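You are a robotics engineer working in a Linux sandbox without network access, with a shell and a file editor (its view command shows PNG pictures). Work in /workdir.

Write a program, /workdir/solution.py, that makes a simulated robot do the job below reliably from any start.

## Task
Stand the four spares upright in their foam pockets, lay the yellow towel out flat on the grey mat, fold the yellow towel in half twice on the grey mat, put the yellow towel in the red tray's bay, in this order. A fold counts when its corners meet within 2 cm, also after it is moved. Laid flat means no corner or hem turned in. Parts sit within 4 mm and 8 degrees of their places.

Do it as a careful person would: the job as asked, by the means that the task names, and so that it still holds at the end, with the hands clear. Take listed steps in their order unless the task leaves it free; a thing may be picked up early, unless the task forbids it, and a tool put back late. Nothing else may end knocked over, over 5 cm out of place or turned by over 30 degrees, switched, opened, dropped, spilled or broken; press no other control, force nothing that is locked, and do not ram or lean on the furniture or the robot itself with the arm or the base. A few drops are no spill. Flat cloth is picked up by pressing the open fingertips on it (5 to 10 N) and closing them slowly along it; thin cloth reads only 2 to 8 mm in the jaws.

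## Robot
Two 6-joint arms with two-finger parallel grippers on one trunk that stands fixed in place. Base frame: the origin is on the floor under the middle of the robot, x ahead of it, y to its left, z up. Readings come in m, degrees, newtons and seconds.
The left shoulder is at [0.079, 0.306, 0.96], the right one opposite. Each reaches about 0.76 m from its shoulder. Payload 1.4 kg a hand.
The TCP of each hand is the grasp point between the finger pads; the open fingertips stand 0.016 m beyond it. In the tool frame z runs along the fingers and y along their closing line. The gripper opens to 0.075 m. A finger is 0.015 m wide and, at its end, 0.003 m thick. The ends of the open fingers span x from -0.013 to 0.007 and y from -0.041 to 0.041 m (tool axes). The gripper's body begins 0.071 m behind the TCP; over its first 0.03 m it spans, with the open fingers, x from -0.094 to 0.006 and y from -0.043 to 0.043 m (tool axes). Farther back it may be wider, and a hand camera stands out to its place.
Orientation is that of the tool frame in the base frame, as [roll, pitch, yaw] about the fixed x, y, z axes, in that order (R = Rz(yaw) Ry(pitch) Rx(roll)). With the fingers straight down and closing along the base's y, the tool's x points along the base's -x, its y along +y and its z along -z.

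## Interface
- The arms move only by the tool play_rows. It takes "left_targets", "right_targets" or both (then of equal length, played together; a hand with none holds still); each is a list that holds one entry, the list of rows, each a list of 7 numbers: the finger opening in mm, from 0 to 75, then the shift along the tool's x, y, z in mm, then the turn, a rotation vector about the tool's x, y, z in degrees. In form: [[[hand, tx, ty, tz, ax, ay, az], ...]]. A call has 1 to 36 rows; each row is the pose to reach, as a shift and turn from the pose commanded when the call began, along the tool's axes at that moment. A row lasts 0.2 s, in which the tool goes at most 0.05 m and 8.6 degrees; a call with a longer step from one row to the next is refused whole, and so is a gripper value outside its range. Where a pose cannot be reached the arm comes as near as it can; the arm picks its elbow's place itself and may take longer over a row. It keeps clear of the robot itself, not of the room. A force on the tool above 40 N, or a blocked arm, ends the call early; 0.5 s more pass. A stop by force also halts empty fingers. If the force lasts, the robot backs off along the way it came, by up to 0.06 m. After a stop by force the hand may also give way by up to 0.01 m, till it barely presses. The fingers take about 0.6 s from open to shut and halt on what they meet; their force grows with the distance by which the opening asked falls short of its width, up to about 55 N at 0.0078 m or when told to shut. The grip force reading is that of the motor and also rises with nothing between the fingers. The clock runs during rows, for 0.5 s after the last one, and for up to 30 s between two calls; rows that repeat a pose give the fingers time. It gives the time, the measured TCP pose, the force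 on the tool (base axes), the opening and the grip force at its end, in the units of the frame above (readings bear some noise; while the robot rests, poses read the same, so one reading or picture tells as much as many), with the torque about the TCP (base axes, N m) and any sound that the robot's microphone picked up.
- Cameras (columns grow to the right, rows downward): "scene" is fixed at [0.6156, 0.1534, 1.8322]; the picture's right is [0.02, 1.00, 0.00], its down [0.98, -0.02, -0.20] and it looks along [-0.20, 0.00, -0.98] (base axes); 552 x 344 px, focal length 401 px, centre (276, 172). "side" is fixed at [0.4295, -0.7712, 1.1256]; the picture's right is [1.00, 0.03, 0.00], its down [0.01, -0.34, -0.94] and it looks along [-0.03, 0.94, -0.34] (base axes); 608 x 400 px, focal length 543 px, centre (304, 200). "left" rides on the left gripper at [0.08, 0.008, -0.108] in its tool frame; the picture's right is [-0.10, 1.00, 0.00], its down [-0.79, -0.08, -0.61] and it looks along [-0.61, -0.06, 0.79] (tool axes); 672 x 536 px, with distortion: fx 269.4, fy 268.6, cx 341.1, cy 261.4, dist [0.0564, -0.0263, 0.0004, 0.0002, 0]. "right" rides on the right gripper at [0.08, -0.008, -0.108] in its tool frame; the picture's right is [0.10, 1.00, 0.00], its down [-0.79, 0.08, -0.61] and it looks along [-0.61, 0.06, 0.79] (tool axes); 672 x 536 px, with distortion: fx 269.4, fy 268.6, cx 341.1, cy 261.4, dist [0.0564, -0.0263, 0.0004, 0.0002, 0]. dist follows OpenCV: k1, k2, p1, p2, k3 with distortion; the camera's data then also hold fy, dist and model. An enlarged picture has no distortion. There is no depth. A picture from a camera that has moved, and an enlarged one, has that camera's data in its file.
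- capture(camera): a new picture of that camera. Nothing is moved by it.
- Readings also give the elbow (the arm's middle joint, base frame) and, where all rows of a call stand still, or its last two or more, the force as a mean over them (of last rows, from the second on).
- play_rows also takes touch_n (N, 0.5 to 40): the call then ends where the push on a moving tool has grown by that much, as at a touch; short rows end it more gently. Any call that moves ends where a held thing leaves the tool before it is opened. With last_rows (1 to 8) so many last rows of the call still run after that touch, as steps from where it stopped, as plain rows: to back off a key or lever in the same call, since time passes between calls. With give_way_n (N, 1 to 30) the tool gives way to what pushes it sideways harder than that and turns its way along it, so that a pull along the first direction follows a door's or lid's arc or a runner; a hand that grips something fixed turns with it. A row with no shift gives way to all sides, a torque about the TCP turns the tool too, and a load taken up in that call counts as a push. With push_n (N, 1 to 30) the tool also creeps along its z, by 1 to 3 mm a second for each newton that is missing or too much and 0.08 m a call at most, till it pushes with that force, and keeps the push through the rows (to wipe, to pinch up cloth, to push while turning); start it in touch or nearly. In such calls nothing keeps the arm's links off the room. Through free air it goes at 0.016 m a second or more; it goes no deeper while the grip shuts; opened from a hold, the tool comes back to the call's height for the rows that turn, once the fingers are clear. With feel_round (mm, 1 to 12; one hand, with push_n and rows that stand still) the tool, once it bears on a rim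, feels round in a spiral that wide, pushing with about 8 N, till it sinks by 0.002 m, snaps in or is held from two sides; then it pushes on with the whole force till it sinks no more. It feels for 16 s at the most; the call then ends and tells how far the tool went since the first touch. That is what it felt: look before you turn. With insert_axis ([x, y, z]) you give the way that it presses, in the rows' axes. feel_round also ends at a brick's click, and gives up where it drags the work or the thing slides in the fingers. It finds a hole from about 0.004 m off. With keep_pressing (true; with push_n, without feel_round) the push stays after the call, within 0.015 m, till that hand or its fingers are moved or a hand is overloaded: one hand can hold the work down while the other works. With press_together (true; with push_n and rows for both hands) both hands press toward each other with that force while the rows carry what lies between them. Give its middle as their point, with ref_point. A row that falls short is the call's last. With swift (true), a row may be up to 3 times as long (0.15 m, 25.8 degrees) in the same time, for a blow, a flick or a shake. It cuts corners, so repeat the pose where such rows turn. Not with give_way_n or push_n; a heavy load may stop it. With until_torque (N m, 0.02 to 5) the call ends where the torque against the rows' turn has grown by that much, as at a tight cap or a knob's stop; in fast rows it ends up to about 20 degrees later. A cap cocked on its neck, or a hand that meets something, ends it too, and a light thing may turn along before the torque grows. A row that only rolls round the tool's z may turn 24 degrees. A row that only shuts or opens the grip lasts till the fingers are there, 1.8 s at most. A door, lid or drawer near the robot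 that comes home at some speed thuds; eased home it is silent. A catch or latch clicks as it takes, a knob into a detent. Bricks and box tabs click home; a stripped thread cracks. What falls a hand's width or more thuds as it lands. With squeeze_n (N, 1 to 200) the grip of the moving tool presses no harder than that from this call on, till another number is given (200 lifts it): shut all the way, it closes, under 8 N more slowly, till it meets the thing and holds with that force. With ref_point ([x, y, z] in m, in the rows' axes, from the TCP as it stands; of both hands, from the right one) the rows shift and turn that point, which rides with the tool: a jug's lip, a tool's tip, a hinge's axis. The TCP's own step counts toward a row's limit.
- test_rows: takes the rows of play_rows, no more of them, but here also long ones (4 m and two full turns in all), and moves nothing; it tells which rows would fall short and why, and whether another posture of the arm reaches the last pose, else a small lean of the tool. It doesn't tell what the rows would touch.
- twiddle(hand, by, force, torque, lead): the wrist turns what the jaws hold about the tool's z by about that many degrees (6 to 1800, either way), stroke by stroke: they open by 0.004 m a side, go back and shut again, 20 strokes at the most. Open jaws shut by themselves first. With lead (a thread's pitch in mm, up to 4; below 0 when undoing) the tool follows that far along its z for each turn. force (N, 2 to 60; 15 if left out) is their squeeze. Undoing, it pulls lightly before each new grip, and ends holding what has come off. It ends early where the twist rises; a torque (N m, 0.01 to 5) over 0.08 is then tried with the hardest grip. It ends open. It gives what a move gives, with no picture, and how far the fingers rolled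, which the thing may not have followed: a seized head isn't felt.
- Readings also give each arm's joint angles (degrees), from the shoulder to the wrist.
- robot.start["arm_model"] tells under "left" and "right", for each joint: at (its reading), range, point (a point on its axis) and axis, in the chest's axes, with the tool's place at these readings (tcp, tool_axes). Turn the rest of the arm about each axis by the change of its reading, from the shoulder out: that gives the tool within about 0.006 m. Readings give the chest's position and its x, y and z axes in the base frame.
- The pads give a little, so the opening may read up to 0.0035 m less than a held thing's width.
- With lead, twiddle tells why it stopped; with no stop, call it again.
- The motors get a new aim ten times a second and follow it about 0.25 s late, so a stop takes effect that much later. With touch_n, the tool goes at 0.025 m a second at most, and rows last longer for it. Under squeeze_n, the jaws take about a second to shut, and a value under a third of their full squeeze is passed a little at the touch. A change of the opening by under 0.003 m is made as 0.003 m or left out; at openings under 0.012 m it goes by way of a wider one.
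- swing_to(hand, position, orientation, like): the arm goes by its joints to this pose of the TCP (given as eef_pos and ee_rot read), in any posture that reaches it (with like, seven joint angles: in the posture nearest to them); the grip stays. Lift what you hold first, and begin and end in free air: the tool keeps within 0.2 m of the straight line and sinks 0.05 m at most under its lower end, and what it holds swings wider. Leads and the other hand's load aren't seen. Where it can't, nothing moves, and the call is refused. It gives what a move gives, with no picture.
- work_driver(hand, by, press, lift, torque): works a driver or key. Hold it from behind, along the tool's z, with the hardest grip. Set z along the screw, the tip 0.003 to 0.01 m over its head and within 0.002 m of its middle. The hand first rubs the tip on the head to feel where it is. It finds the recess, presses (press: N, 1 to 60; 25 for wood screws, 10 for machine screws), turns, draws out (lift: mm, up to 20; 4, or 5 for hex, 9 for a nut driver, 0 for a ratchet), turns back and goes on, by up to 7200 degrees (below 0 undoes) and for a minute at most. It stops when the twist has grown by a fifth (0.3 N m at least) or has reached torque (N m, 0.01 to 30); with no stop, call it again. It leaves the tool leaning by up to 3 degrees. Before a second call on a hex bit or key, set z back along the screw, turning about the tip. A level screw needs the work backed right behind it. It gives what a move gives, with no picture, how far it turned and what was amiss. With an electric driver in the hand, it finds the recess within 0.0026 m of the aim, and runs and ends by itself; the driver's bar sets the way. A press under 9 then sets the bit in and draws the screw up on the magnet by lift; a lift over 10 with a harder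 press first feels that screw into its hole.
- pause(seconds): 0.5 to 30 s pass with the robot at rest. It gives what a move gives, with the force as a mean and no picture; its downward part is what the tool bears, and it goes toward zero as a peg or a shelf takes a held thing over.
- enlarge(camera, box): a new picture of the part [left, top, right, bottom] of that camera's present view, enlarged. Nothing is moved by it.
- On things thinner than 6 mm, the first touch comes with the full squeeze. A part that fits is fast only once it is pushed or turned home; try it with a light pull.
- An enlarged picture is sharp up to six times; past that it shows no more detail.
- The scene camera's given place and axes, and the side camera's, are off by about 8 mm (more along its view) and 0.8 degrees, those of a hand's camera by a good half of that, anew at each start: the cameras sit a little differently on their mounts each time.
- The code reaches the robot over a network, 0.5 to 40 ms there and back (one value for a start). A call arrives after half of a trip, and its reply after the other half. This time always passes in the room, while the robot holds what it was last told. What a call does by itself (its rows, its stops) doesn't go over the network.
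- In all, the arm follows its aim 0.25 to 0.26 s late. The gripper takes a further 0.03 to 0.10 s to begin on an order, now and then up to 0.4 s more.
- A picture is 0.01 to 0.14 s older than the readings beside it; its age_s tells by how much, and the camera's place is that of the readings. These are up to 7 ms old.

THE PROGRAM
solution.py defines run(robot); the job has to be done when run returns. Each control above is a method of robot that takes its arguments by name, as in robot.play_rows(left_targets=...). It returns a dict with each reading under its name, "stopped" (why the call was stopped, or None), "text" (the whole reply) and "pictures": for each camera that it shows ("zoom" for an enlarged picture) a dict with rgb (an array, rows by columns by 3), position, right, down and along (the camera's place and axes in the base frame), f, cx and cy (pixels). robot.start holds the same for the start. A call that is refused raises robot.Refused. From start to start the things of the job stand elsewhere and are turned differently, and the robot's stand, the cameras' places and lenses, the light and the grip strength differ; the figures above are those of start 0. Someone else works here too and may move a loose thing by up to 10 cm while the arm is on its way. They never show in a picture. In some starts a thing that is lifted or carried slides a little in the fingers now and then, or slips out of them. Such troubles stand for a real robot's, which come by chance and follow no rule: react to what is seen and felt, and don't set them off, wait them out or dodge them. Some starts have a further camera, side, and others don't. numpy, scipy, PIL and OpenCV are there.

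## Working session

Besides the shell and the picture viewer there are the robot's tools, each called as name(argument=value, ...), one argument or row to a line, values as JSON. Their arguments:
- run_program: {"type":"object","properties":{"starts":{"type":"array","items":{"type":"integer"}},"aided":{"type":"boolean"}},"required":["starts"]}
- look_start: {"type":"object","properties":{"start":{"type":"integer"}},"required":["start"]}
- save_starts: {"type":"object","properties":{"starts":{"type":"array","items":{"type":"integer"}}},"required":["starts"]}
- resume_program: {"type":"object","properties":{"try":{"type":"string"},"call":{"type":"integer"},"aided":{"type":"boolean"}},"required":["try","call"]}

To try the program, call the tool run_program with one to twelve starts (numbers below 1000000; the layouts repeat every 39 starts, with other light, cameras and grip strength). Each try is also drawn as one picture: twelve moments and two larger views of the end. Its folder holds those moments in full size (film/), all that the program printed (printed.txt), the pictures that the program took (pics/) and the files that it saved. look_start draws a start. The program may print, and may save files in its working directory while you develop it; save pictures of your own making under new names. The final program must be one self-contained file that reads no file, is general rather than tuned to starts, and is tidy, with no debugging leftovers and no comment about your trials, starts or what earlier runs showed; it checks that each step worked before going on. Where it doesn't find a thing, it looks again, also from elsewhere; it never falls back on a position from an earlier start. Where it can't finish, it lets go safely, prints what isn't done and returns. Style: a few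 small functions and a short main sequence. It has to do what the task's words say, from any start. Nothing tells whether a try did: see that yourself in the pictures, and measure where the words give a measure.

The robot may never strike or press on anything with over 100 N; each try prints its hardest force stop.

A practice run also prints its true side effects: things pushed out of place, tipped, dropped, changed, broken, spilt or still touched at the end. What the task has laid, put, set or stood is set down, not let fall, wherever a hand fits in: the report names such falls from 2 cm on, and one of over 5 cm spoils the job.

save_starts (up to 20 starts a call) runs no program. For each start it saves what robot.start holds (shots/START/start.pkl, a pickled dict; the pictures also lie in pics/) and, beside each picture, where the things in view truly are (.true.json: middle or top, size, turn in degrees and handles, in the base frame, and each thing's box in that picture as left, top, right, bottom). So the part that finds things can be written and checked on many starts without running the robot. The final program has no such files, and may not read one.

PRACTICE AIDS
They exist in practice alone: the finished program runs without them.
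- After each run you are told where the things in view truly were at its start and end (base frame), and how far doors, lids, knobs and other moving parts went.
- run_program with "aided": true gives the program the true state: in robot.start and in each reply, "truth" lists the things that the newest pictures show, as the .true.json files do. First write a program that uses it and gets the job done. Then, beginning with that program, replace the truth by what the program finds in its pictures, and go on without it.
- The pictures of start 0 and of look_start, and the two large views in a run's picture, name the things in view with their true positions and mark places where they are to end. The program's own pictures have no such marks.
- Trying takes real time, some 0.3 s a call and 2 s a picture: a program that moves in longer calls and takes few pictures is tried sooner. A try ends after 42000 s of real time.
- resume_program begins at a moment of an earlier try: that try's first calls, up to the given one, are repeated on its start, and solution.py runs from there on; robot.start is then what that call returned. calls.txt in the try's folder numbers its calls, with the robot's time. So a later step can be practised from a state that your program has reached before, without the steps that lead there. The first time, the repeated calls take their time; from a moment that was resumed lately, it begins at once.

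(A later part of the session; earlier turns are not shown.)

```bash
cd /workdir; for k in 29 30 33 34; do echo "=== $k"; grep -v '^   \|^plan\|^SPARE\|^survey foam\|^pinch\|^hems\|^TRIAL.* ok\|^FINGERS\|^trail' runs/031_start$k/log.txt | cut -c1-170; done; grep -l . runs/031_start*/log.txt | xargs grep -h 'STOP\|SHORT' | cut -c1-200
```

```text
=== 29
TOWEL 91 274.2 box [159. 244.] at [-43. -36.] yaw 22.1 area 0.237
flat? [0.1591 0.2439] 22.1 0.237 0.1151 [1.3, 1.4, 1.5, 1.6] [0.4604 0.1179 0.738 ]
STEP spread_towel 274.2
TOWEL 94 303.0 box [159. 293.] at [ 10. -44.] yaw 25.4 area 0.335
stretch 0.477 0.457 [np.float64(180.0), np.float64(100.0)]
TOWEL 96 334.3 box [168. 463.] at [-78.  17.] yaw 1.3 area 0.402
TOWEL 97 340.0 box [206. 421.] at [-48.  29.] yaw 14.1 area 0.537
stretch 0.312 0.298 [np.float64(180.0), np.float64(180.0)]
TOWEL 99 381.2 box [279. 378.] at [-58.  28.] yaw 0.8 area 0.998
flat? [0.2791 0.3785] 0.8 0.998 0.0161 [0.6, 0.8, 0.9, 1.3] [0.4452 0.1826 0.738 ]
STEP spread_towel 381.2
stretch 0.362 0.345 [np.float64(0.0), np.float64(180.0)]
TOWEL 103 419.1 box [279. 376.] at [-69.  18.] yaw 3.6 area 0.989
flat? [0.2792 0.3758] 3.6 0.989 0.0135 [0.6, 0.7, 0.7, 1.0] [0.4349 0.1727 0.738 ]
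STEP fold_away 419.1
FOLD left start [-215, 195, 3] end [-72, 209, 3] b [-68, 202, 0] w 0.002
FOLD right start [-183, -174, 3] end [-68, -161, 3] b [-80, -144, 0] w 0.0024
TOWEL 110 456.5 box [138. 379.] at [-135.   26.] yaw -0.6 area 0.495
folded? [-2.7 -2.3] 0.963
MISFIT 112 2 true None seen 10 with covered 10 [[-69, 212, 14], [-70, 216, 6], [-63, 210, 6], [-63, 210, 6], [-72, 209, 3]]
MISFIT 113 2 true None seen 11 with covered 11 [[-67, -152, 14], [-68, -164, 6], [-66, -163, 6], [-66, -163, 6], [-68, -161, 3]]
STEP fold_across 456.5
FOLD left start [-132, -162, 3] end [-130, 215, 3] b [-126, 195, 0] w 0.006 shove 0
TOWEL 116 486.1 box [141. 193.] at [-132.  125.] yaw -1.1 area 0.258
folded? [-2.6 -0.5] 0.961
MISFIT 118 4 true None seen 14 with covered 14 [[-63, 205, 26], [-61, 219, 6], [-61, 219, 6], [-60, 217, 6], [-69, 213, 3]]
STEP turn_bundle 486.1
TOWEL 119 504.9 box [194. 141.] at [-116.  -81.] yaw -0.8 area 0.258
folded? [-3.1 -0.1] 0.96
MISFIT 121 4 true None seen 15 with covered 15 [[-196, -12, 26], [-209, -12, 6], [-209, -12, 6], [-210, -13, 6]]
STEP stow 504.9
TOWEL 125 542.1 box [194. 145.] at [  37. -328.] yaw 1.1 area 0.263
folded? [1.2 0.1] 0.951
MISFIT 127 4 true None seen 9 with covered 9 [[-51, -256, 30], [-59, -261, 10], [-59, -261, 10], [-59, -261, 10]]
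RESULT True True 542.1
=== 30
TOWEL 83 248.3 box [157. 248.] at [-45. -35.] yaw 19.7 area 0.238
flat? [0.1572 0.2476] 19.7 0.238 0.1043 [1.2, 1.4, 1.7, 2.7] [0.3944 0.1596 0.738 ]
STEP spread_towel 248.3
TOWEL 86 275.4 box [171. 357.] at [-13.  68.] yaw -30.9 area 0.443
stretch 0.479 0.469 [np.float64(88.0), np.float64(92.0)]
TOWEL 88 307.4 box [186. 489.] at [-13.  33.] yaw -2.2 area 0.439
TOWEL 89 313.7 box [226. 457.] at [ 1. 19.] yaw -9.0 area 0.571
stretch 0.362 0.347 [np.float64(180.0), np.float64(68.0)]
TOWEL 91 348.4 box [277. 379.] at [ 5. 33.] yaw -0.3 area 0.985
flat? [0.2765 0.3786] -0.3 0.985 0.0151 [0.5, 0.7, 1.0, 1.1] [0.4443 0.2277 0.738 ]
STEP spread_towel 348.4
stretch 0.371 0.356 [np.float64(0.0), np.float64(180.0)]
TOWEL 95 387.9 box [280. 378.] at [-12.  24.] yaw -0.0 area 0.995
flat? [0.2798 0.3781] -0.0 0.995 0.0099 [0.7, 0.9, 0.9, 1.0] [0.4276 0.2185 0.738 ]
STEP fold_away 387.9
FOLD left start [-145, 209, 3] end [1, 208, 3] b [5, 203, 0] w 0.0027
FOLD right start [-141, -164, 3] end [3, -159, 3] b [-9, -144, 0] w 0.0023
TOWEL 102 425.8 box [141. 384.] at [-65.  30.] yaw -0.7 area 0.503
folded? [-0.3  2.8] 0.948
MISFIT 104 2 true None seen 4 with covered 13 [[3, 217, 14], [3, 220, 6], [3, 220, 6], [3, 220, 6], [1, 208, 3]]
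MISFIT 105 2 true None seen 8 with covered 8 [[3, -155, 14], [0, -163, 6], [0, -163, 6], [0, -163, 6], [3, -159, 3]]
STEP fold_across 425.8
FOLD left start [-63, -162, 3] end [-62, 219, 3] b [-58, 199, 0] w 0.0042 shove 0
TOWEL 108 456.0 box [139. 205.] at [-65. 131.] yaw -2.2 area 0.254
folded? [-4.8 10.6] 0.906
MISFIT 110 4 true None seen 12 with covered 14 [[2, 205, 26], [1, 217, 6], [3, 216, 6], [3, 216, 6], [1, 220, 3]]
STEP turn_bundle 456.0
TOWEL 111 474.7 box [205. 138.] at [-67. -86.] yaw -3.0 area 0.251
folded? [-5.7 10.6] 0.903
MISFIT 113 4 true None seen 9 with covered 9 [[-143, -19, 26], [-151, -15, 6], [-151, -15, 6], [-152, -17, 6]]
STEP stow 474.7
TOWEL 115 511.9 box [195. 144.] at [  33. -334.] yaw -1.7 area 0.262
folded? [0.3 1. ] 0.949
MISFIT 117 4 true None seen 6 with covered 6 [[-55, -268, 30], [-61, -268, 10], [-61, -268, 10], [-61, -268, 10]]
RESULT True True 511.9
=== 33
TROUBLE 140.6 the solder reel is not where it was seen
TOWEL 92 257.5 box [159. 242.] at [-44. -37.] yaw 22.6 area 0.231
flat? [0.1593 0.2424] 22.6 0.231 0.1506 [1.0, 1.4, 1.5, 1.6] [0.4641 0.1048 0.738 ]
STEP spread_towel 257.5
TOWEL 95 284.4 box [130.  54.] at [-77. -28.] yaw 6.8 area 0.054
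stretch 0.465 0.45 [np.float64(88.0), np.float64(83.0)]
TOWEL 97 316.6 box [180. 453.] at [-76.  -9.] yaw -3.4 area 0.385
TOWEL 98 322.6 box [202. 460.] at [-73.  -9.] yaw -6.8 area 0.496
stretch 0.324 0.31 [np.float64(0.0), np.float64(0.0)]
TOWEL 100 363.8 box [280. 374.] at [-75.  14.] yaw 1.3 area 0.948
flat? [0.2803 0.3739] 1.3 0.948 0.0263 [0.7, 0.9, 1.3, 2.4] [0.434  0.1558 0.738 ]
STEP spread_towel 363.8
stretch 0.382 0.355 [np.float64(0.0), np.float64(180.0)]
TOWEL 104 402.8 box [279. 379.] at [-78.  22.] yaw 1.1 area 1.008
flat? [0.279  0.3786] 1.1 1.008 0.0092 [0.8, 0.9, 1.0, 1.1] [0.431  0.1635 0.738 ]
STEP fold_away 402.8
FOLD left start [-212, 205, 3] end [-74, 209, 3] b [-70, 201, 0] w 0.0025
FOLD right start [-207, -166, 3] end [-72, -162, 3] b [-84, -144, 0] w 0.0025
TOWEL 111 439.5 box [137. 384.] at [-136.   27.] yaw -1.7 area 0.503
folded? [-3.7  2.7] 0.971
MISFIT 113 2 true None seen 4 with covered 13 [[-66, 213, 14], [-62, 213, 6], [-62, 213, 6], [-62, 213, 6], [-74, 209, 3]]
MISFIT 114 2 true None seen 4 with covered 4 [[-74, -160, 14], [-73, -165, 6], [-73, -165, 6], [-73, -165, 6], [-72, -162, 3]]
STEP fold_across 439.5
FOLD left start [-140, -163, 3] end [-126, 217, 3] b [-123, 197, 0] w 0.004 shove 0
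TOWEL 117 470.8 box [146. 194.] at [-130.  121.] yaw -0.9 area 0.263
folded? [ 2.2 -0.3] 0.944
MISFIT 119 4 true None seen 16 with covered 16 [[-56, 202, 26], [-67, 214, 6], [-56, 208, 6], [-55, 207, 6], [-64, 212, 3]]
STEP turn_bundle 470.8
TOWEL 120 490.5 box [189. 146.] at [-118.  -88.] yaw -4.9 area 0.253
folded? [ 2.3 -5. ] 0.931
MISFIT 122 4 true None seen 14 with covered 14 [[-192, -5, 26], [-202, -12, 6], [-202, -12, 6], [-204, -13, 6]]
STEP stow 490.5
TOWEL 126 528.0 box [193. 152.] at [  24. -339.] yaw -11.5 area 0.270
folded? [ 8.4 -1.4] 0.935
MISFIT 128 4 true None seen 10 with covered 10 [[-48, -243, 30], [-51, -251, 10], [-53, -251, 10], [-53, -251, 10]]
RESULT True True 528.0
=== 34
TOWEL 91 271.5 box [157. 248.] at [-45. -35.] yaw 19.9 area 0.236
flat? [0.1569 0.2485] 19.9 0.236 0.1038 [1.1, 1.6, 1.7, 2.8] [0.4507 0.0889 0.738 ]
STEP spread_towel 271.5
TOWEL 94 297.5 box [156. 305.] at [-11.  91.] yaw -21.9 area 0.329
TOWEL 95 306.0 box [152. 334.] at [-51.  48.] yaw -35.6 area 0.326
stretch 0.355 0.34 [np.float64(86.0), np.float64(111.0)]
TOWEL 97 341.6 box [275. 379.] at [-18.   3.] yaw 12.2 area 0.846
flat? [0.2748 0.3788] 12.2 0.846 0.0834 [0.7, 0.8, 1.4, 3.3] [0.4781 0.1271 0.738 ]
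STEP spread_towel 341.6
stretch 0.363 0.347 [np.float64(0.0), np.float64(180.0)]
TOWEL 101 379.0 box [279. 376.] at [-59.  17.] yaw 2.4 area 0.989
flat? [0.2795 0.3757] 2.4 0.989 0.0174 [0.8, 1.0, 1.2, 1.3] [0.4372 0.1406 0.738 ]
STEP spread_towel 379.0
stretch 0.356 0.343 [np.float64(0.0), np.float64(180.0)]
TOWEL 105 416.8 box [279. 380.] at [-67.  30.] yaw -0.0 area 1.005
flat? [0.2792 0.3805] -0.0 1.005 0.009 [0.8, 0.8, 1.1, 1.2] [0.4291 0.1539 0.738 ]
STEP fold_away 416.8
FOLD left start [-198, 216, 3] end [-59, 202, 3] b [-55, 198, 0] w 0.0024
FOLD right start [-199, -156, 3] end [-59, -163, 3] b [-70, -149, 0] w 0.0014
TOWEL 112 453.1 box [139. 385.] at [-124.   26.] yaw -1.5 area 0.502
folded? [-1.8  3.9] 0.953
MISFIT 114 2 true None seen 4 with covered 12 [[-52, 208, 14], [-52, 212, 6], [-52, 212, 6], [-52, 212, 6], [-59, 202, 3]]
MISFIT 115 2 true None seen 9 with covered 9 [[-61, -160, 14], [-59, -169, 6], [-57, -168, 6], [-57, -168, 6], [-59, -163, 3]]
STEP fold_across 453.1
FOLD left start [-122, -166, 3] end [-116, 215, 3] b [-113, 195, 0] w 0.0059 shove 0
TOWEL 118 484.1 box [141. 194.] at [-124.  124.] yaw -3.5 area 0.257
folded? [-2.9  0.2] 0.955
MISFIT 120 4 true None seen 14 with covered 14 [[-54, 199, 26], [-55, 214, 6], [-53, 212, 6], [-52, 211, 6], [-54, 211, 3]]
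STEP turn_bundle 484.1
TOWEL 121 504.3 box [191. 141.] at [-108.  -77.] yaw -2.5 area 0.253
folded? [-2.6 -3.1] 0.952
MISFIT 123 4 true None seen 13 with covered 13 [[-187, -13, 26], [-197, -6, 6], [-197, -6, 6], [-200, -11, 6]]
STEP stow 504.3
TOWEL 127 542.3 box [198. 143.] at [  23. -333.] yaw -5.2 area 0.262
folded? [-0.6  4. ] 0.939
MISFIT 129 4 true None seen 8 with covered 8 [[-57, -267, 30], [-64, -262, 10], [-64, -262, 10], [-64, -263, 10]]
RESULT True True 542.3
STOP 2.2 stopped in row 8 (left hand): the arm was blocked (forearm on something outside); the commanded pose is now the measured one []
STOP 4.7 stopped in row 4 (left hand): the arm was blocked (forearm on something outside); the commanded pose is now the measured one []
STOP 508.6 stopped in row 12 (left hand): the force on the tool passed its limit at 52 N (the readings are from after the stop); the commanded pose is now the measured one []
SHORT 517.1 None ['row 4 (row 4: joint 4 at its end (1 is at the shoulder); short by 0.026 m and 1.0 degrees)']
STOP 832.6 stopped in row 6 (left hand): the force on the tool passed its limit at 40 N (the readings are from after the stop); the commanded pose is now the measured one []
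STOP 2.9 stopped in row 12 (left hand): the arm was blocked; the commanded pose is now the measured one []
STOP 4.9 stopped in row 3 (left hand): the arm was blocked; the commanded pose is now the measured one []
```

```bash
cd /workdir; sed -n 1,75p runs/031_start28/log.txt | grep -v '^SPARE survey\|view .* zoom\|find' | cut -c1-230; echo ...; awk '/STEP spread_towel 985/,/TROUBLE 1016/' runs/031_start28/log.txt | cut -c1-230
```

```text
   t=4.5 left p=[0.11313014 0.50108956 0.98356326] e=[0.7 2.2 3.6] r=[ 1.  -0.4 -0.3] tilt=1 F=[ 0.4  1.7 -2.4] w=0.075 g=0.0 dq=[ 0.  -0.5 -0.5 -0.1 -0.1 -0.3]
   t=4.5 right p=[ 0.2708 -0.3547  0.9827] e=[-1.8  1.8  2.7] r=[-0.3 -0.4 -0.2] tilt=1 F=[3.5 0.2 1.8] w=0.075 g=0.0 dq=[ 0.4 -0.9  0.2  0.2  0.2  0.6]
   t=10.7 left p=[0.4673 0.3144 0.9353] e=[11.2  0.6  0.3] r=[-0.2 -2.4  0.2] tilt=2 F=[-6.8  0.5 -2.6] w=0.075 g=0.1 dq=[-0.2  0.1 -0.7 -1.9 -0.2  0. ]
   t=10.7 right p=[ 0.4576 -0.0068  0.9369] e=[ 1.6 -0.6  1.9] r=[ 0.4 -0.2 -0.1] tilt=14 F=[-5.1 -5.  -1.8] w=0.075 g=0.0 dq=[-0.3 -0.2 -0.1 -0.1 -0.3 -0.1]
   look left 255 d [14.  -3.9 -9.9] [-2.3  5.2 -1.8] sd [0.8 0.6 0.4]
   view 1 left
   look right 246 d [10.4 -5.1 -0.4] [ 0.5 -0.4 -0.4] sd [0.6 0.5 0.6]
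   view 2 right
   t=13.1 left p=[0.5051 0.3041 0.8645] e=[-1.   0.3 -0.5] r=[-0.1  0.2 -0.4] tilt=0 F=[-0.5 -0.7  1.8] w=0.075 g=0.0 dq=[-0.   0.1  0.   0.1 -0.1 -0.4]
   t=13.1 right p=[0.5077 0.0071 0.869 ] e=[1.7 3.4 4.1] r=[ 0.5 -0.8  0.5] tilt=14 F=[-2.4 -2.2 -0.2] w=0.075 g=0.1 dq=[ 0.2  0.1 -1.   0.  -0.1 -0.3]
   look left 148 d [0.1 1.  2.5] [0.  0.  0.5] sd [1.3 1.1 0.7]
   view 3 left
   look right 177 d [6.2 2.3 1.7] [-0.1  0.1 -0.3] sd [0.6 0.4 0.7]
   view 4 right
   t=15.2 left p=[0.4768 0.3049 0.8446] e=[ 0.7  1.1 -0.4] r=[0.3 0.  0.4] tilt=0 F=[ 5.4  0.1 -0.3] w=0.075 g=0.0 dq=[-0.1  0.2 -0.2  0.   0.3  0.4]
   t=15.2 right p=[0.4749 0.0028 0.8426] e=[-1.1 -1.  -2.3] r=[-0.2  0.6 -0.7] tilt=7 F=[1.6 0.4 1. ] w=0.075 g=0.0 dq=[-0.1  0.3 -0.   0.3 -0.1  0.7]
   look left 143 d [ 1.  -2.6 -0.7] [ 0.2  0.2 -0.1] sd [1.3 0.8 0.5]
   view 5 left
   look right 166 d [-0.1  1.8 -0.2] [-0.2  0.   0.4] sd [0.4 0.3 0.5]
   view 6 right
FINGERS left [ 6.2  0.6 -6.5]
FINGERS right [-5.3  2.9 -0.5]
   t=20.4 left p=[0.1125 0.5133 0.9823] e=[ 0.  -0.3  2.3] r=[ 0.5  0.  -1.5] tilt=1 F=[0.8 2.7 1.1] w=0.075 g=0.2 dq=[ 0.3 -0.6 -0.1  0.2  0.1 -1.1]
   t=20.4 right p=[ 0.2725 -0.3561  0.9818] e=[-0.1  0.4  1.8] r=[-0.5 -0.2  0.6] tilt=1 F=[2.1 0.  0.5] w=0.075 g=0.0 dq=[ 0.5 -0.4 -0.1  0.2  0.5 -0. ]
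survey foam [-0.5 -0.6 -0. ] 0.98
plan crimp box left stand price 0.81 tries 0 pick tilt 23 place tilt 23 open 0.020 [0.3912 0.0238 0.751 ] [0. 0. 1.]
   t=30.8 left p=[0.6629 0.3922 0.8038] e=[ 3.9 -3.8 -2. ] r=[-0.  -0.6 -0.6] tilt=23 F=[-6.7 -0.4 -0.8] w=0.048 g=0.0 dq=[ 0.4  0.4 -0.3 -0.8 -0.2 -0.1]
   look left 1 d [0. 0. 0.] [-0.  0. -0.] sd [3.1 2.5 2.3]
   view 17 left
   view 18 near
TROUBLE 30.8 the crimp box is not where it was seen
   t=37.3 left p=[0.1144 0.5133 0.9826] e=[ 1.9 -0.3  2.6] r=[ 0.5  0.1 -0.1] tilt=1 F=[1.1 3.4 1.5] w=0.048 g=0.1 dq=[ 0.6 -0.5 -0.2  0.2  0.1  0.5]
survey foam [-0.5 -0.6 -0. ] 0.98
plan crimp box left stand price 0.81 tries 0 pick tilt 23 place tilt 23 open 0.020 [0.3912 0.0238 0.751 ] [0. 0. 1.]
   t=45.7 left p=[0.6606 0.3939 0.81  ] e=[ 1.6 -2.1  4.1] r=[-0.  -0.6 -0.4] tilt=23 F=[-7.3 -1.   0.6] w=0.048 g=0.0 dq=[ 0.2 -0.7  0.7 -0.5 -0.2 -0.2]
   look left 1 d [0. 0. 0.] [ 0. -0.  0.] sd [3.1 2.3 2.4]
   view 26 left
   view 27 near
SPARE approach crimp box t=45.7 at [0.675 0.395 0.774] tilt 40.0 seat [276.5 570.2  17.4] False
plan crimp box left stand price 1.04 tries 0 pick tilt 40 place tilt 0 open 0.020 [0.3912 0.0238 0.751 ] [0. 0. 1.]
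...
STEP spread_towel 985.6
pinch left [-194, 173, 0] [ 0.9998 -0.0203  0.    ] 0.0 False 0.024 pitch 0 lean 5
pinch right [-190, -172, 0] [0.9908 0.1351 0.    ] 0.0 False 0.024 pitch 0 lean 5
   t=993.3 left p=[0.3818 0.3629 0.794 ] e=[13.1  6.5 -2.5] r=[ 2.5 -2.6 -0.8] tilt=8 F=[ 0.  -0.7  2.3] w=0.0355 g=0.0 dq=[ 0.3  1.2  0.4 -4.3  2.3 -0.8]
   t=993.3 right p=[0.3711 0.0144 0.7969] e=[-1.6  2.1  0.4] r=[ 0.2 -0.1  0.1] tilt=5 F=[0.  0.1 2.3] w=0.0354 g=0.1 dq=[ 0.3 -0.1  0.  -0.1 -0.   0.3]
   look left 121 d [ 0.6 -1.4 -0.8] [-0.3  0.1 -0.2] sd [0.7 0.3 1. ]
   view 195 left
   hem -1.5 0.53
   look right 172 d [-0.2  2.2  0.8] [0.1 0.  0.3] sd [0.4 0.2 0.5]
   view 196 right
   hem -1.0 0.52
   t=995.1 left p=[0.386  0.3645 0.7518] e=[17.3  8.2 -0.7] r=[ 2.  -3.4 -0.1] tilt=9 F=[0.  0.2 2.3] w=0.0355 g=0.1 dq=[-0.3  1.3 -0.3 -4.5  1.7 -0.7]
   t=995.1 right p=[0.3726 0.014  0.7531] e=[-0.2  1.7  0.6] r=[ 0.5 -0.3 -0. ] tilt=5 F=[-0.9  0.4  1.8] w=0.0354 g=0.0 dq=[ 0.1 -0.3  0.4 -0.6 -0.1  0.2]
   t=996.2 left p=[0.3824 0.3638 0.7527] e=[13.8  7.4  0.2] r=[ 2.  -3.4  0. ] tilt=8 F=[ 3.   1.1 -1.8] w=0.0355 g=0.0 dq=[-0.2  0.5  0.5 -4.5  1.7 -0.4]
   t=997.8 left p=[0.4003 0.37   0.8002] e=[17.9  6.2  7.4] r=[ 2.1 -4.7 -0.4] tilt=10 F=[ 0.9 -0.6 -2.1] w=0.0355 g=0.1 dq=[ 0.1 -1.1  0.6 -4.3  1.7 -0.5]
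   t=997.8 right p=[0.3724 0.0127 0.7918] e=[-0.5 -1.3 -1.2] r=[-0.1  0.1  0.3] tilt=5 F=[ 0.4  0.6 -2.5] w=0.0354 g=0.0 dq=[-0.1 -0.1  0.4 -0.2 -0.1 -0.3]
TROUBLE 997.8 the hand did not get to the towel's hem
   t=1004.5 left p=[0.1177 0.5121 0.9747] e=[ 5.3 -1.6 -5.3] r=[ 3.3 -4.4  0.1] tilt=5 F=[ 1.   0.2 -3. ] w=0.0355 g=0.1 dq=[-1.8 -3.8  4.1 -3.9 -4.1 -1.6]
   t=1004.5 right p=[ 0.2715 -0.3567  0.9831] e=[-1.1 -0.2  3.1] r=[-0.3 -0.2  0.4] tilt=0 F=[ 2.7 -0.9  0.5] w=0.0354 g=0.1 dq=[ 0.2 -0.4 -0.4  0.5  0.3 -0.2]
   view 197 zoom
TOWEL 197 1004.5 box [282. 377.] at [-59.   3.] yaw 1.3 area 1.007
   view 198 zoom
flat? [0.2821 0.3774] 1.3 1.007 0.0132 [0.7, 0.9, 1.0, 1.1] [0.4972 0.1869 0.738 ]
STEP fold_away 1004.5
pinch left [-196, 172, 0] [0.9997 0.0224 0.    ] 0.0 True 0.0195 pitch 0 lean 6
pinch right [-192, -172, 0] [0.9997 0.0224 0.    ] 0.0 True 0.0155 pitch 0 lean 8
   t=1012.1 left p=[0.3793 0.3628 0.793 ] e=[12.5  6.4 -3.5] r=[ 2.5 -2.5 -0.8] tilt=9 F=[-0.2 -0.7  2.1] w=0.0266 g=0.0 dq=[ 0.3  1.4  0.5 -4.6  2.2 -0.8]
   t=1012.1 right p=[0.366  0.0124 0.797 ] e=[-2.   0.   0.5] r=[-0.2  0.2  0. ] tilt=7 F=[0.9 0.2 1.9] w=0.0223 g=0.0 dq=[ 0.2 -0.  -0.1  0.4 -0.1  0.2]
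   look left 120 d [ 0.  -0.2 -0.1] [-0.1  0.1 -0.1] sd [0.6 0.4 1. ]
   view 199 left
   hem -0.5 0.51
   look right 160 d [ 0.3 -0.   0.2] [ 0.  0. -0.] sd [0.3 0.2 0.5]
   view 200 right
   hem 2.0 0.46
   t=1013.8 left p=[0.3836 0.3661 0.7518] e=[17.4  9.7 -0.7] r=[ 2.2 -3.6 -0.4] tilt=10 F=[-1.2 -0.2  2.4] w=0.0266 g=0.0 dq=[-0.6  1.3 -0.  -5.   1.8 -1.3]
   t=1013.8 right p=[0.3694 0.0113 0.7517] e=[-0.6 -1.1 -0.8] r=[0.  0.2 0.1] tilt=7 F=[-1.5  0.3  2. ] w=0.0223 g=0.1 dq=[-0.1 -0.1  0.4 -0.3 -0.2 -0.1]
   t=1015.0 left p=[0.3824 0.3659 0.7534] e=[16.2  9.6  0.9] r=[ 2.  -3.7  0.4] tilt=10 F=[ 3.2  0.2 -2.2] w=0.0266 g=0.1 dq=[-0.6  0.8  0.1 -4.6  1.7 -0.5]
   t=1016.7 left p=[0.4017 0.3726 0.8022] e=[19.2  6.7  8.8] r=[ 2.3 -5.  -0.3] tilt=12 F=[ 0.1 -0.9 -2.8] w=0.0266 g=0.1 dq=[ 0.2 -1.2  0.5 -4.4  1.8 -0.5]
   t=1016.7 right p=[0.3698 0.0104 0.7904] e=[ 0.2 -1.  -1. ] r=[0.  0.1 0.2] tilt=7 F=[-0.2 -0.3 -3.4] w=0.0223 g=0.0 dq=[-0.1 -0.   0.3 -0.2 -0.1 -0.3]
TROUBLE 1016.7 the hand did not get to the towel's hem
```

```bash
cd /workdir; awk '/STEP fold_across 495/,/TOWEL 117/' runs/031_start27/log.txt | cut -c1-230; echo; awk '/STEP fold_away 442/,/TOWEL 144/' runs/031_start28/log.txt | cut -c1-230;  echo; awk '/TOWEL 181/,/TOWEL 183/' runs/031_start28/log.txt | cut -c1-230
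```

```text
STEP fold_across 495.7
pinch left [-116, -172, 0] [0.0298 0.9996 0.    ] 0.0 True 0.03 pitch 0 lean 11
   t=503.2 left p=[ 0.3702 -0.0284  0.8004] e=[-2.2 -5.   1.9] r=[-0.8 -0.4 -0.4] tilt=10 F=[-5.4  5.2  0.3] w=0.038 g=0.0 dq=[ 0.5 -0.7  0.8 -0.9 -0.3  0.1]
   look left 119 d [-3.4  0.2 -3.2] [ 0.7  0.  -0.1] sd [0.6 0.3 0.6]
   view 116 left
   hem -1.0 0.52
   t=504.8 left p=[ 0.3717 -0.023   0.7502] e=[-0.8  1.4 -4.3] r=[ 0.4 -0.1  0.1] tilt=11 F=[-0.1 -0.2  1.5] w=0.038 g=0.1 dq=[ 0.1  0.2  0.7 -0.7  0.4  0.2]
   t=505.7 left p=[ 0.3711 -0.0228  0.7422] e=[-1.4  1.6  3.7] r=[ 0.1  0.4 -0.1] tilt=11 F=[-4.   4.2  4.9] w=0.0376 g=0.1 dq=[-0.1 -0.5  0.3  0.6 -0.2 -0.2]
STOP 508.6 stopped in row 12 (left hand): the force on the tool passed its limit at 52 N (the readings are from after the stop); the commanded pose is now the measured one []
   t=510.5 left p=[0.3561 0.0022 0.7473] e=[-16.8  11.3   1.8] r=[1.8 4.  0.6] tilt=24 F=[-0.1  0.9  0.6] w=0.0042 g=52.1 dq=[-0.1 -1.2  3.6  1.6 -1.9 -0.1]
   t=512.6 left p=[ 0.3555 -0.0034  0.748 ] e=[-17.   21.    4.5] r=[4.2 4.5 1. ] tilt=16 F=[ 4.4 -4.7  2.8] w=0.0414 g=0.1 dq=[-0.5  0.3  0.4  5.5 -0.5  0.4]
   t=514.2 left p=[0.3482 0.0052 0.798 ] e=[-7.3  8.6 -5. ] r=[2.1 3.5 0.5] tilt=13 F=[ 5.  -4.1 -1.2] w=0.0418 g=0.0 dq=[-0.5  2.4 -2.2  3.7 -1.  -0.3]
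TROUBLE 514.2 a move was stopped
   regained [0.    0.    0.004]
   regained [0.    0.    0.004]
SHORT 517.1 None ['row 4 (row 4: joint 4 at its end (1 is at the shoulder); short by 0.026 m and 1.0 degrees)']
TROUBLE 517.1 an arm cannot go there
   t=523.1 left p=[0.1132 0.5131 0.9829] e=[ 0.5 -0.5  2.9] r=[0.3 0.2 0.2] tilt=0 F=[1.5 2.9 0.9] w=0.0418 g=0.1 dq=[ 0.3 -0.3 -0.4  0.5  0.3  0.5]
   t=523.1 right p=[ 0.2723 -0.3565  0.9788] e=[-0.6  0.1 -1.2] r=[ 0.4  0.1 -0.1] tilt=0 F=[-2.1 -0.3 -2.8] w=0.0304 g=0.0 dq=[-0.3  0.   0.3 -0.1 -0.4 -0.2]
   view 117 zoom
TOWEL 117 523.1 box [146. 381.] at [-121.    8.] yaw -3.4 area 0.491

STEP fold_away 442.2
pinch left [-219, 167, 0] [0.9999 0.0135 0.    ] 0.0 True 0.0195 pitch 0 lean 6
pinch right [-212, -181, 0] [0.9999 0.0135 0.    ] 0.0 True 0.0155 pitch 0 lean 8
   t=449.2 left p=[0.3411 0.3509 0.7964] e=[-2.5 -0.  -0.1] r=[-0.   0.8 -0.4] tilt=6 F=[0.5 0.4 1.8] w=0.0271 g=0.2 dq=[-0.1  0.1 -0.2  0.9 -0.  -0.5]
   t=449.2 right p=[0.346  0.0046 0.7975] e=[-2.2  1.5  1. ] r=[0.  0.2 0.3] tilt=7 F=[ 0.3 -0.4  2.1] w=0.0225 g=0.0 dq=[ 0.3 -0.1 -0.2  0.3 -0.2  0. ]
   look left 122 d [ 0.1 -0.5 -0.7] [ 0.5  0.4 -0.3] sd [0.7 0.4 1.6]
   view 139 left
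   hem 0.5 0.49
   look right 196 d [-0.8  0.6  1.6] [ 0. -0. -0.] sd [0.3 0.2 0.5]
   view 140 right
   hem 0.5 0.49
   t=450.9 left p=[0.3424 0.3503 0.7513] e=[-1.6 -0.7 -1.2] r=[0.  0.3 0.1] tilt=6 F=[ 0.2 -0.1  2.3] w=0.0271 g=0.1 dq=[ 0.2  0.2  0.1 -0.1  0.1  0.3]
   t=450.9 right p=[0.3468 0.0046 0.7512] e=[-1.9  1.4 -1.3] r=[ 0.1 -0.   0.2] tilt=8 F=[-0.3  0.6  1.5] w=0.0225 g=0.1 dq=[ 0.3  0.   0.3 -0.4 -0.   0.1]
   t=452.5 left p=[0.3416 0.3508 0.7384] e=[-2.4 -0.1  1.9] r=[0.  0.4 0.4] tilt=6 F=[-1.8 -2.1  9.3] w=0.027 g=0.0 dq=[ 0.1 -0.6  0.   0.9  0.1  0.5]
   t=452.5 right p=[0.3491 0.0031 0.7382] e=[ 0.4 -0.1  1.7] r=[ 0.1 -0.1  0.2] tilt=8 F=[-0.9  0.5  2.9] w=0.0223 g=0.1 dq=[-0.1 -0.4  0.2 -0.  -0.1 -0.2]
   t=455.5 left p=[0.3478 0.3509 0.7383] e=[-6.5 -0.2  2.1] r=[-0.   2.3  0.2] tilt=4 F=[-5.3 -1.  19.1] w=0.0085 g=24.8 dq=[ 0.1 -0.3 -1.   3.5  0.1  0.2]
   t=455.5 right p=[0.3513 0.0041 0.7377] e=[-5.7  0.8  1.6] r=[-0.7  0.6  0. ] tilt=7 F=[-4.3 -1.4 12.2] w=0.0067 g=21.9 dq=[ 0.6  0.  -0.5  1.4 -0.1  0.6]
   grip 456.2 [(0.0085, 24.8), (0.0067, 22.0)] None
   t=458.0 left p=[0.3631 0.3495 0.7703] e=[ 3.3 -1.6  2. ] r=[-0.3 -0.4 -0.3] tilt=7 F=[ 0.3  0.1 -4. ] w=0.0024 g=53.0 dq=[ 0.2 -0.2 -0.5  0.3 -0.3 -0.1]
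   t=458.0 right p=[0.365  0.0035 0.7673] e=[ 1.7 -0.8 -0.4] r=[-0.3  0.1  0.5] tilt=8 F=[-0.7  0.4 -1.7] w=0.0024 g=53.5 dq=[-0.2  0.3 -0.4  0.3  0.1 -0.6]
   held [(0.0024, 53.0), (0.0024, 53.5)]
   t=460.6 left p=[0.286  0.3544 0.8777] e=[ 2.3 -1.1  2.7] r=[-0.2 -1.1 -0. ] tilt=1 F=[ 2.4 -1.1 -0.6] w=0.0024 g=53.3 dq=[ 0.1 -0.9 -0.1 -0.1 -0.3  0.1]
   t=460.6 right p=[0.289  0.0096 0.8764] e=[5.3 0.2 1.4] r=[ 0.6 -0.7  0.4] tilt=1 F=[ 2.6  4.3 -0.1] w=0.0024 g=53.3 dq=[-0.5 -0.3  0.1 -0.6  0.3 -0.8]
   view 141 zoom
FOLD left start [-217, 181, 3] end [-76, 181, 3] b [-72, 179, 0] w 0.0024
FOLD right start [-209, -194, 3] end [-73, -183, 3] b [-84, -171, 0] w 0.0024
   t=464.4 left p=[0.4384 0.361  0.8061] e=[ 6.3 -1.7  0.6] r=[ 0.2 -1.3 -0. ] tilt=27 F=[-5.3  0.   0.3] w=0.0024 g=53.3 dq=[ 0.3 -0.1 -0.6 -0.6 -0.1  0.3]
   t=464.4 right p=[0.4612 0.0172 0.7738] e=[5.9 4.5 3.5] r=[ 0.8 -1.3  0.1] tilt=17 F=[-0.4 -0.5  1.1] w=0.0024 g=52.7 dq=[ 0.1  0.4 -1.7 -0.1  0.2 -0. ]
   look left 44 d [-0.9 -1.7 -0.6] [0.1 0.2 0.2] sd [1.5 0.3 1.7]
   view 142 left
   look right 129 d [ 1.3  0.1 -1.1] [-0.2 -0.3  0.3] sd [1.1 0.2 0.5]
   view 143 right
   t=467.1 left p=[0.5027 0.3625 0.7489] e=[18.9 -0.7  2.9] r=[ 0.4 -4.7  0.1] tilt=24 F=[-9.1 -0.6  4.8] w=0.0024 g=52.7 dq=[ 0.2 -1.3 -0.2 -3.2  0.   0.4]
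   t=467.1 right p=[0.468  0.0155 0.7507] e=[-3.8  2.6  4.7] r=[0.2 0.5 0.1] tilt=17 F=[1.4 2.3 4.6] w=0.0024 g=52.5 dq=[ 0.3 -0.4 -0.2  0.8 -0.4  0.2]
   t=468.2 left p=[0.5023 0.3626 0.7469] e=[18.5 -0.6  0.9] r=[ 0.3 -4.5 -0.1] tilt=24 F=[ 1.6 -1.6  7.1] w=0.0024 g=52.6 dq=[ 0.2 -1.  -0.3 -3.2  0.   0.1]
   t=468.2 right p=[0.4683 0.0138 0.7481] e=[-3.5  0.9  2.1] r=[ 0.2  0.7 -0.1] tilt=17 F=[1.9 2.9 6.2] w=0.0024 g=53.2 dq=[ 0.1 -0.4  0.4  0.3 -0.5  0.3]
   lean [np.float64(24.0), np.float64(10.0)]
   grip 470.1 [(0.0156, 0.9), (0.0154, 0.0)] None
   t=471.4 left p=[0.5526 0.3666 0.7392] e=[46.7  3.3 -8.4] r=[  0.8 -11.1   0.1] tilt=15 F=[-13.   -1.1   3.2] w=0.0153 g=0.0 dq=[-0.  -0.6 -0.9 -9.6  0.3  0.1]
   t=471.4 right p=[0.4718 0.014  0.7505] e=[-0.3 -1.6 -6.8] r=[-0.3  0.3 -0.1] tilt=17 F=[ 3.9  2.9 -2.1] w=0.0154 g=0.0 dq=[-0.1  0.8 -0.  -0.3  0.  -0. ]
   t=474.1 left p=[0.5955 0.3649 0.7848] e=[52.2  1.2 -9.4] r=[  0.1 -11.5  -0.3] tilt=6 F=[-0.6  0.6 -3.3] w=0.0303 g=0.0 dq=[  0.    1.   -2.2 -10.3  -0.2  -0.4]
   t=474.1 right p=[0.4977 0.0185 0.8231] e=[ 5.2  2.7 13.5] r=[ 0.7 -1.3  0. ] tilt=18 F=[ 2.8  2.8 -1.3] w=0.0304 g=0.1 dq=[-0.   0.1 -3.2  1.6  0.2 -0.1]
   t=481.7 left p=[0.1128 0.5088 0.9848] e=[ 0.4 -4.9  4.8] r=[ 0.5  0.1 -0.4] tilt=1 F=[0.1 2.3 1.9] w=0.0303 g=0.1 dq=[ 0.3 -1.5  0.2  0.7  0.1 -0.1]
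   t=481.7 right p=[ 0.2695 -0.3542  0.9839] e=[-3.1  2.4  3.9] r=[-0.2 -1.   0.4] tilt=1 F=[ 2.2 -0.7  0.6] w=0.0304 g=0.0 dq=[ 0.3 -1.7  0.4  0.3 -0.1 -0. ]
   view 144 zoom
TOWEL 144 481.7 box [138. 381.] at [-106.   20.] yaw -12.7 area 0.491

TOWEL 181 814.0 box [208. 287.] at [-100.   74.] yaw -12.8 area 0.399
trail 0.46 0.335 0.6
pinch right [-230, -43, 0] [0.8279 0.5609 0.    ] 0.0 False 0.03 pitch 0 lean 4
   t=820.8 right p=[0.3338 0.1459 0.7988] e=[-0.3 -0.7  2.3] r=[-0.   0.1  0.2] tilt=5 F=[-3.  -6.8 -0.1] w=0.0415 g=0.0 dq=[-0.  -0.4  0.3  0.2 -0.1 -0.3]
   look right 51 d [ 0.9 -1.4 -1.8] [-0.3  0.2 -0.2] sd [1.5 1.6 1.5]
   view 182 right
   hem 5.5 0.39
   t=822.5 right p=[0.3341 0.1423 0.7472] e=[ 0.  -4.4 -5.3] r=[-0.8  0.3 -0.3] tilt=4 F=[-1.  -3.1  1. ] w=0.0415 g=0.0 dq=[-0.2  0.4  0.5 -0.   0.   0.1]
   t=823.2 right p=[0.3372 0.1514 0.7554] e=[3.1 4.7 2.9] r=[ 1.1 -0.5 -0.5] tilt=5 F=[ 0.7 -1.4 -1.1] w=0.0415 g=0.0 dq=[-0.1  0.3 -1.2 -0.2  0.   0.4]
   t=824.8 right p=[0.3337 0.1492 0.7397] e=[-0.4  2.5  3.2] r=[ 0.4 -0.2  0.1] tilt=5 F=[0.8 1.3 2.6] w=0.0415 g=0.1 dq=[ 0.2 -0.2 -0.3  0.   0.   0.1]
   t=828.3 right p=[0.3421 0.1559 0.7362] e=[8.  9.3 1.2] r=[ 1.9 -2.   0.5] tilt=7 F=[-0.8  0.7 11.7] w=0.0061 g=16.5 dq=[-0.  -0.1 -0.  -2.5  1.  -0.6]
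   grip 829.1 [(0.0061, 16.0)] None
   t=830.8 right p=[0.349  0.16   0.7616] e=[-3.  -2.7 -4.8] r=[-0.8  0.5  0.2] tilt=7 F=[-1.4 -2.9 -1.7] w=0.0036 g=53.1 dq=[ 0.1  0.3  0.4  0.2 -0.2 -0.1]
   held [(0.0036, 53.1)]
STOP 832.6 stopped in row 6 (left hand): the force on the tool passed its limit at 40 N (the readings are from after the stop); the commanded pose is now the measured one []
TROUBLE 832.6 a move was stopped
   grip 833.5 [(0.0295, 0.0)] None
   t=839.7 right p=[ 0.2627 -0.3499  0.9716] e=[-9.9  6.6 -8.4] r=[-1.8 -0.3 -0.4] tilt=2 F=[ 2.8 -0.1  0.6] w=0.0295 g=0.2 dq=[ 2.2 -3.2  4.6 -2.1  1.7  2.6]
   t=846.3 left p=[0.4625 0.3128 0.7501] e=[ 6.3  2.6 -9.9] r=[ 0.4 -1.  -0.8] tilt=7 F=[-4.3 -1.1  1.2] w=0.0024 g=53.5 dq=[-0.2  1.6 -0.  -2.6  0.3 -1. ]
   grip 847.3 [(0.0154, 0.2)] None
   t=848.0 left p=[0.478  0.3173 0.7586] e=[12.9  0.8  1.8] r=[ 0.  -2.6 -1. ] tilt=8 F=[-3.2 -0.5  0.9] w=0.0154 g=0.0 dq=[-0.1 -0.1 -0.4 -2.1 -0.1 -1.1]
   t=850.2 left p=[0.4666 0.3294 0.7981] e=[  1.5   0.9 -11.7] r=[-0.1  0.3 -0.8] tilt=5 F=[ 0.1 -0.5 -2. ] w=0.0304 g=0.1 dq=[-0.1  1.7  0.2 -1.6 -0.1 -0.9]
   t=856.0 left p=[0.1184 0.5165 0.9716] e=[ 5.9  2.8 -8.4] r=[ 0.6 -0.3 -0.9] tilt=1 F=[0.5 2.8 0.5] w=0.0304 g=0.0 dq=[ 1.2  0.   1.8 -2.4 -0.3  0.3]
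   view 183 zoom
TOWEL 183 856.0 box [160. 302.] at [-130.   30.] yaw 0.3 area 0.283
```

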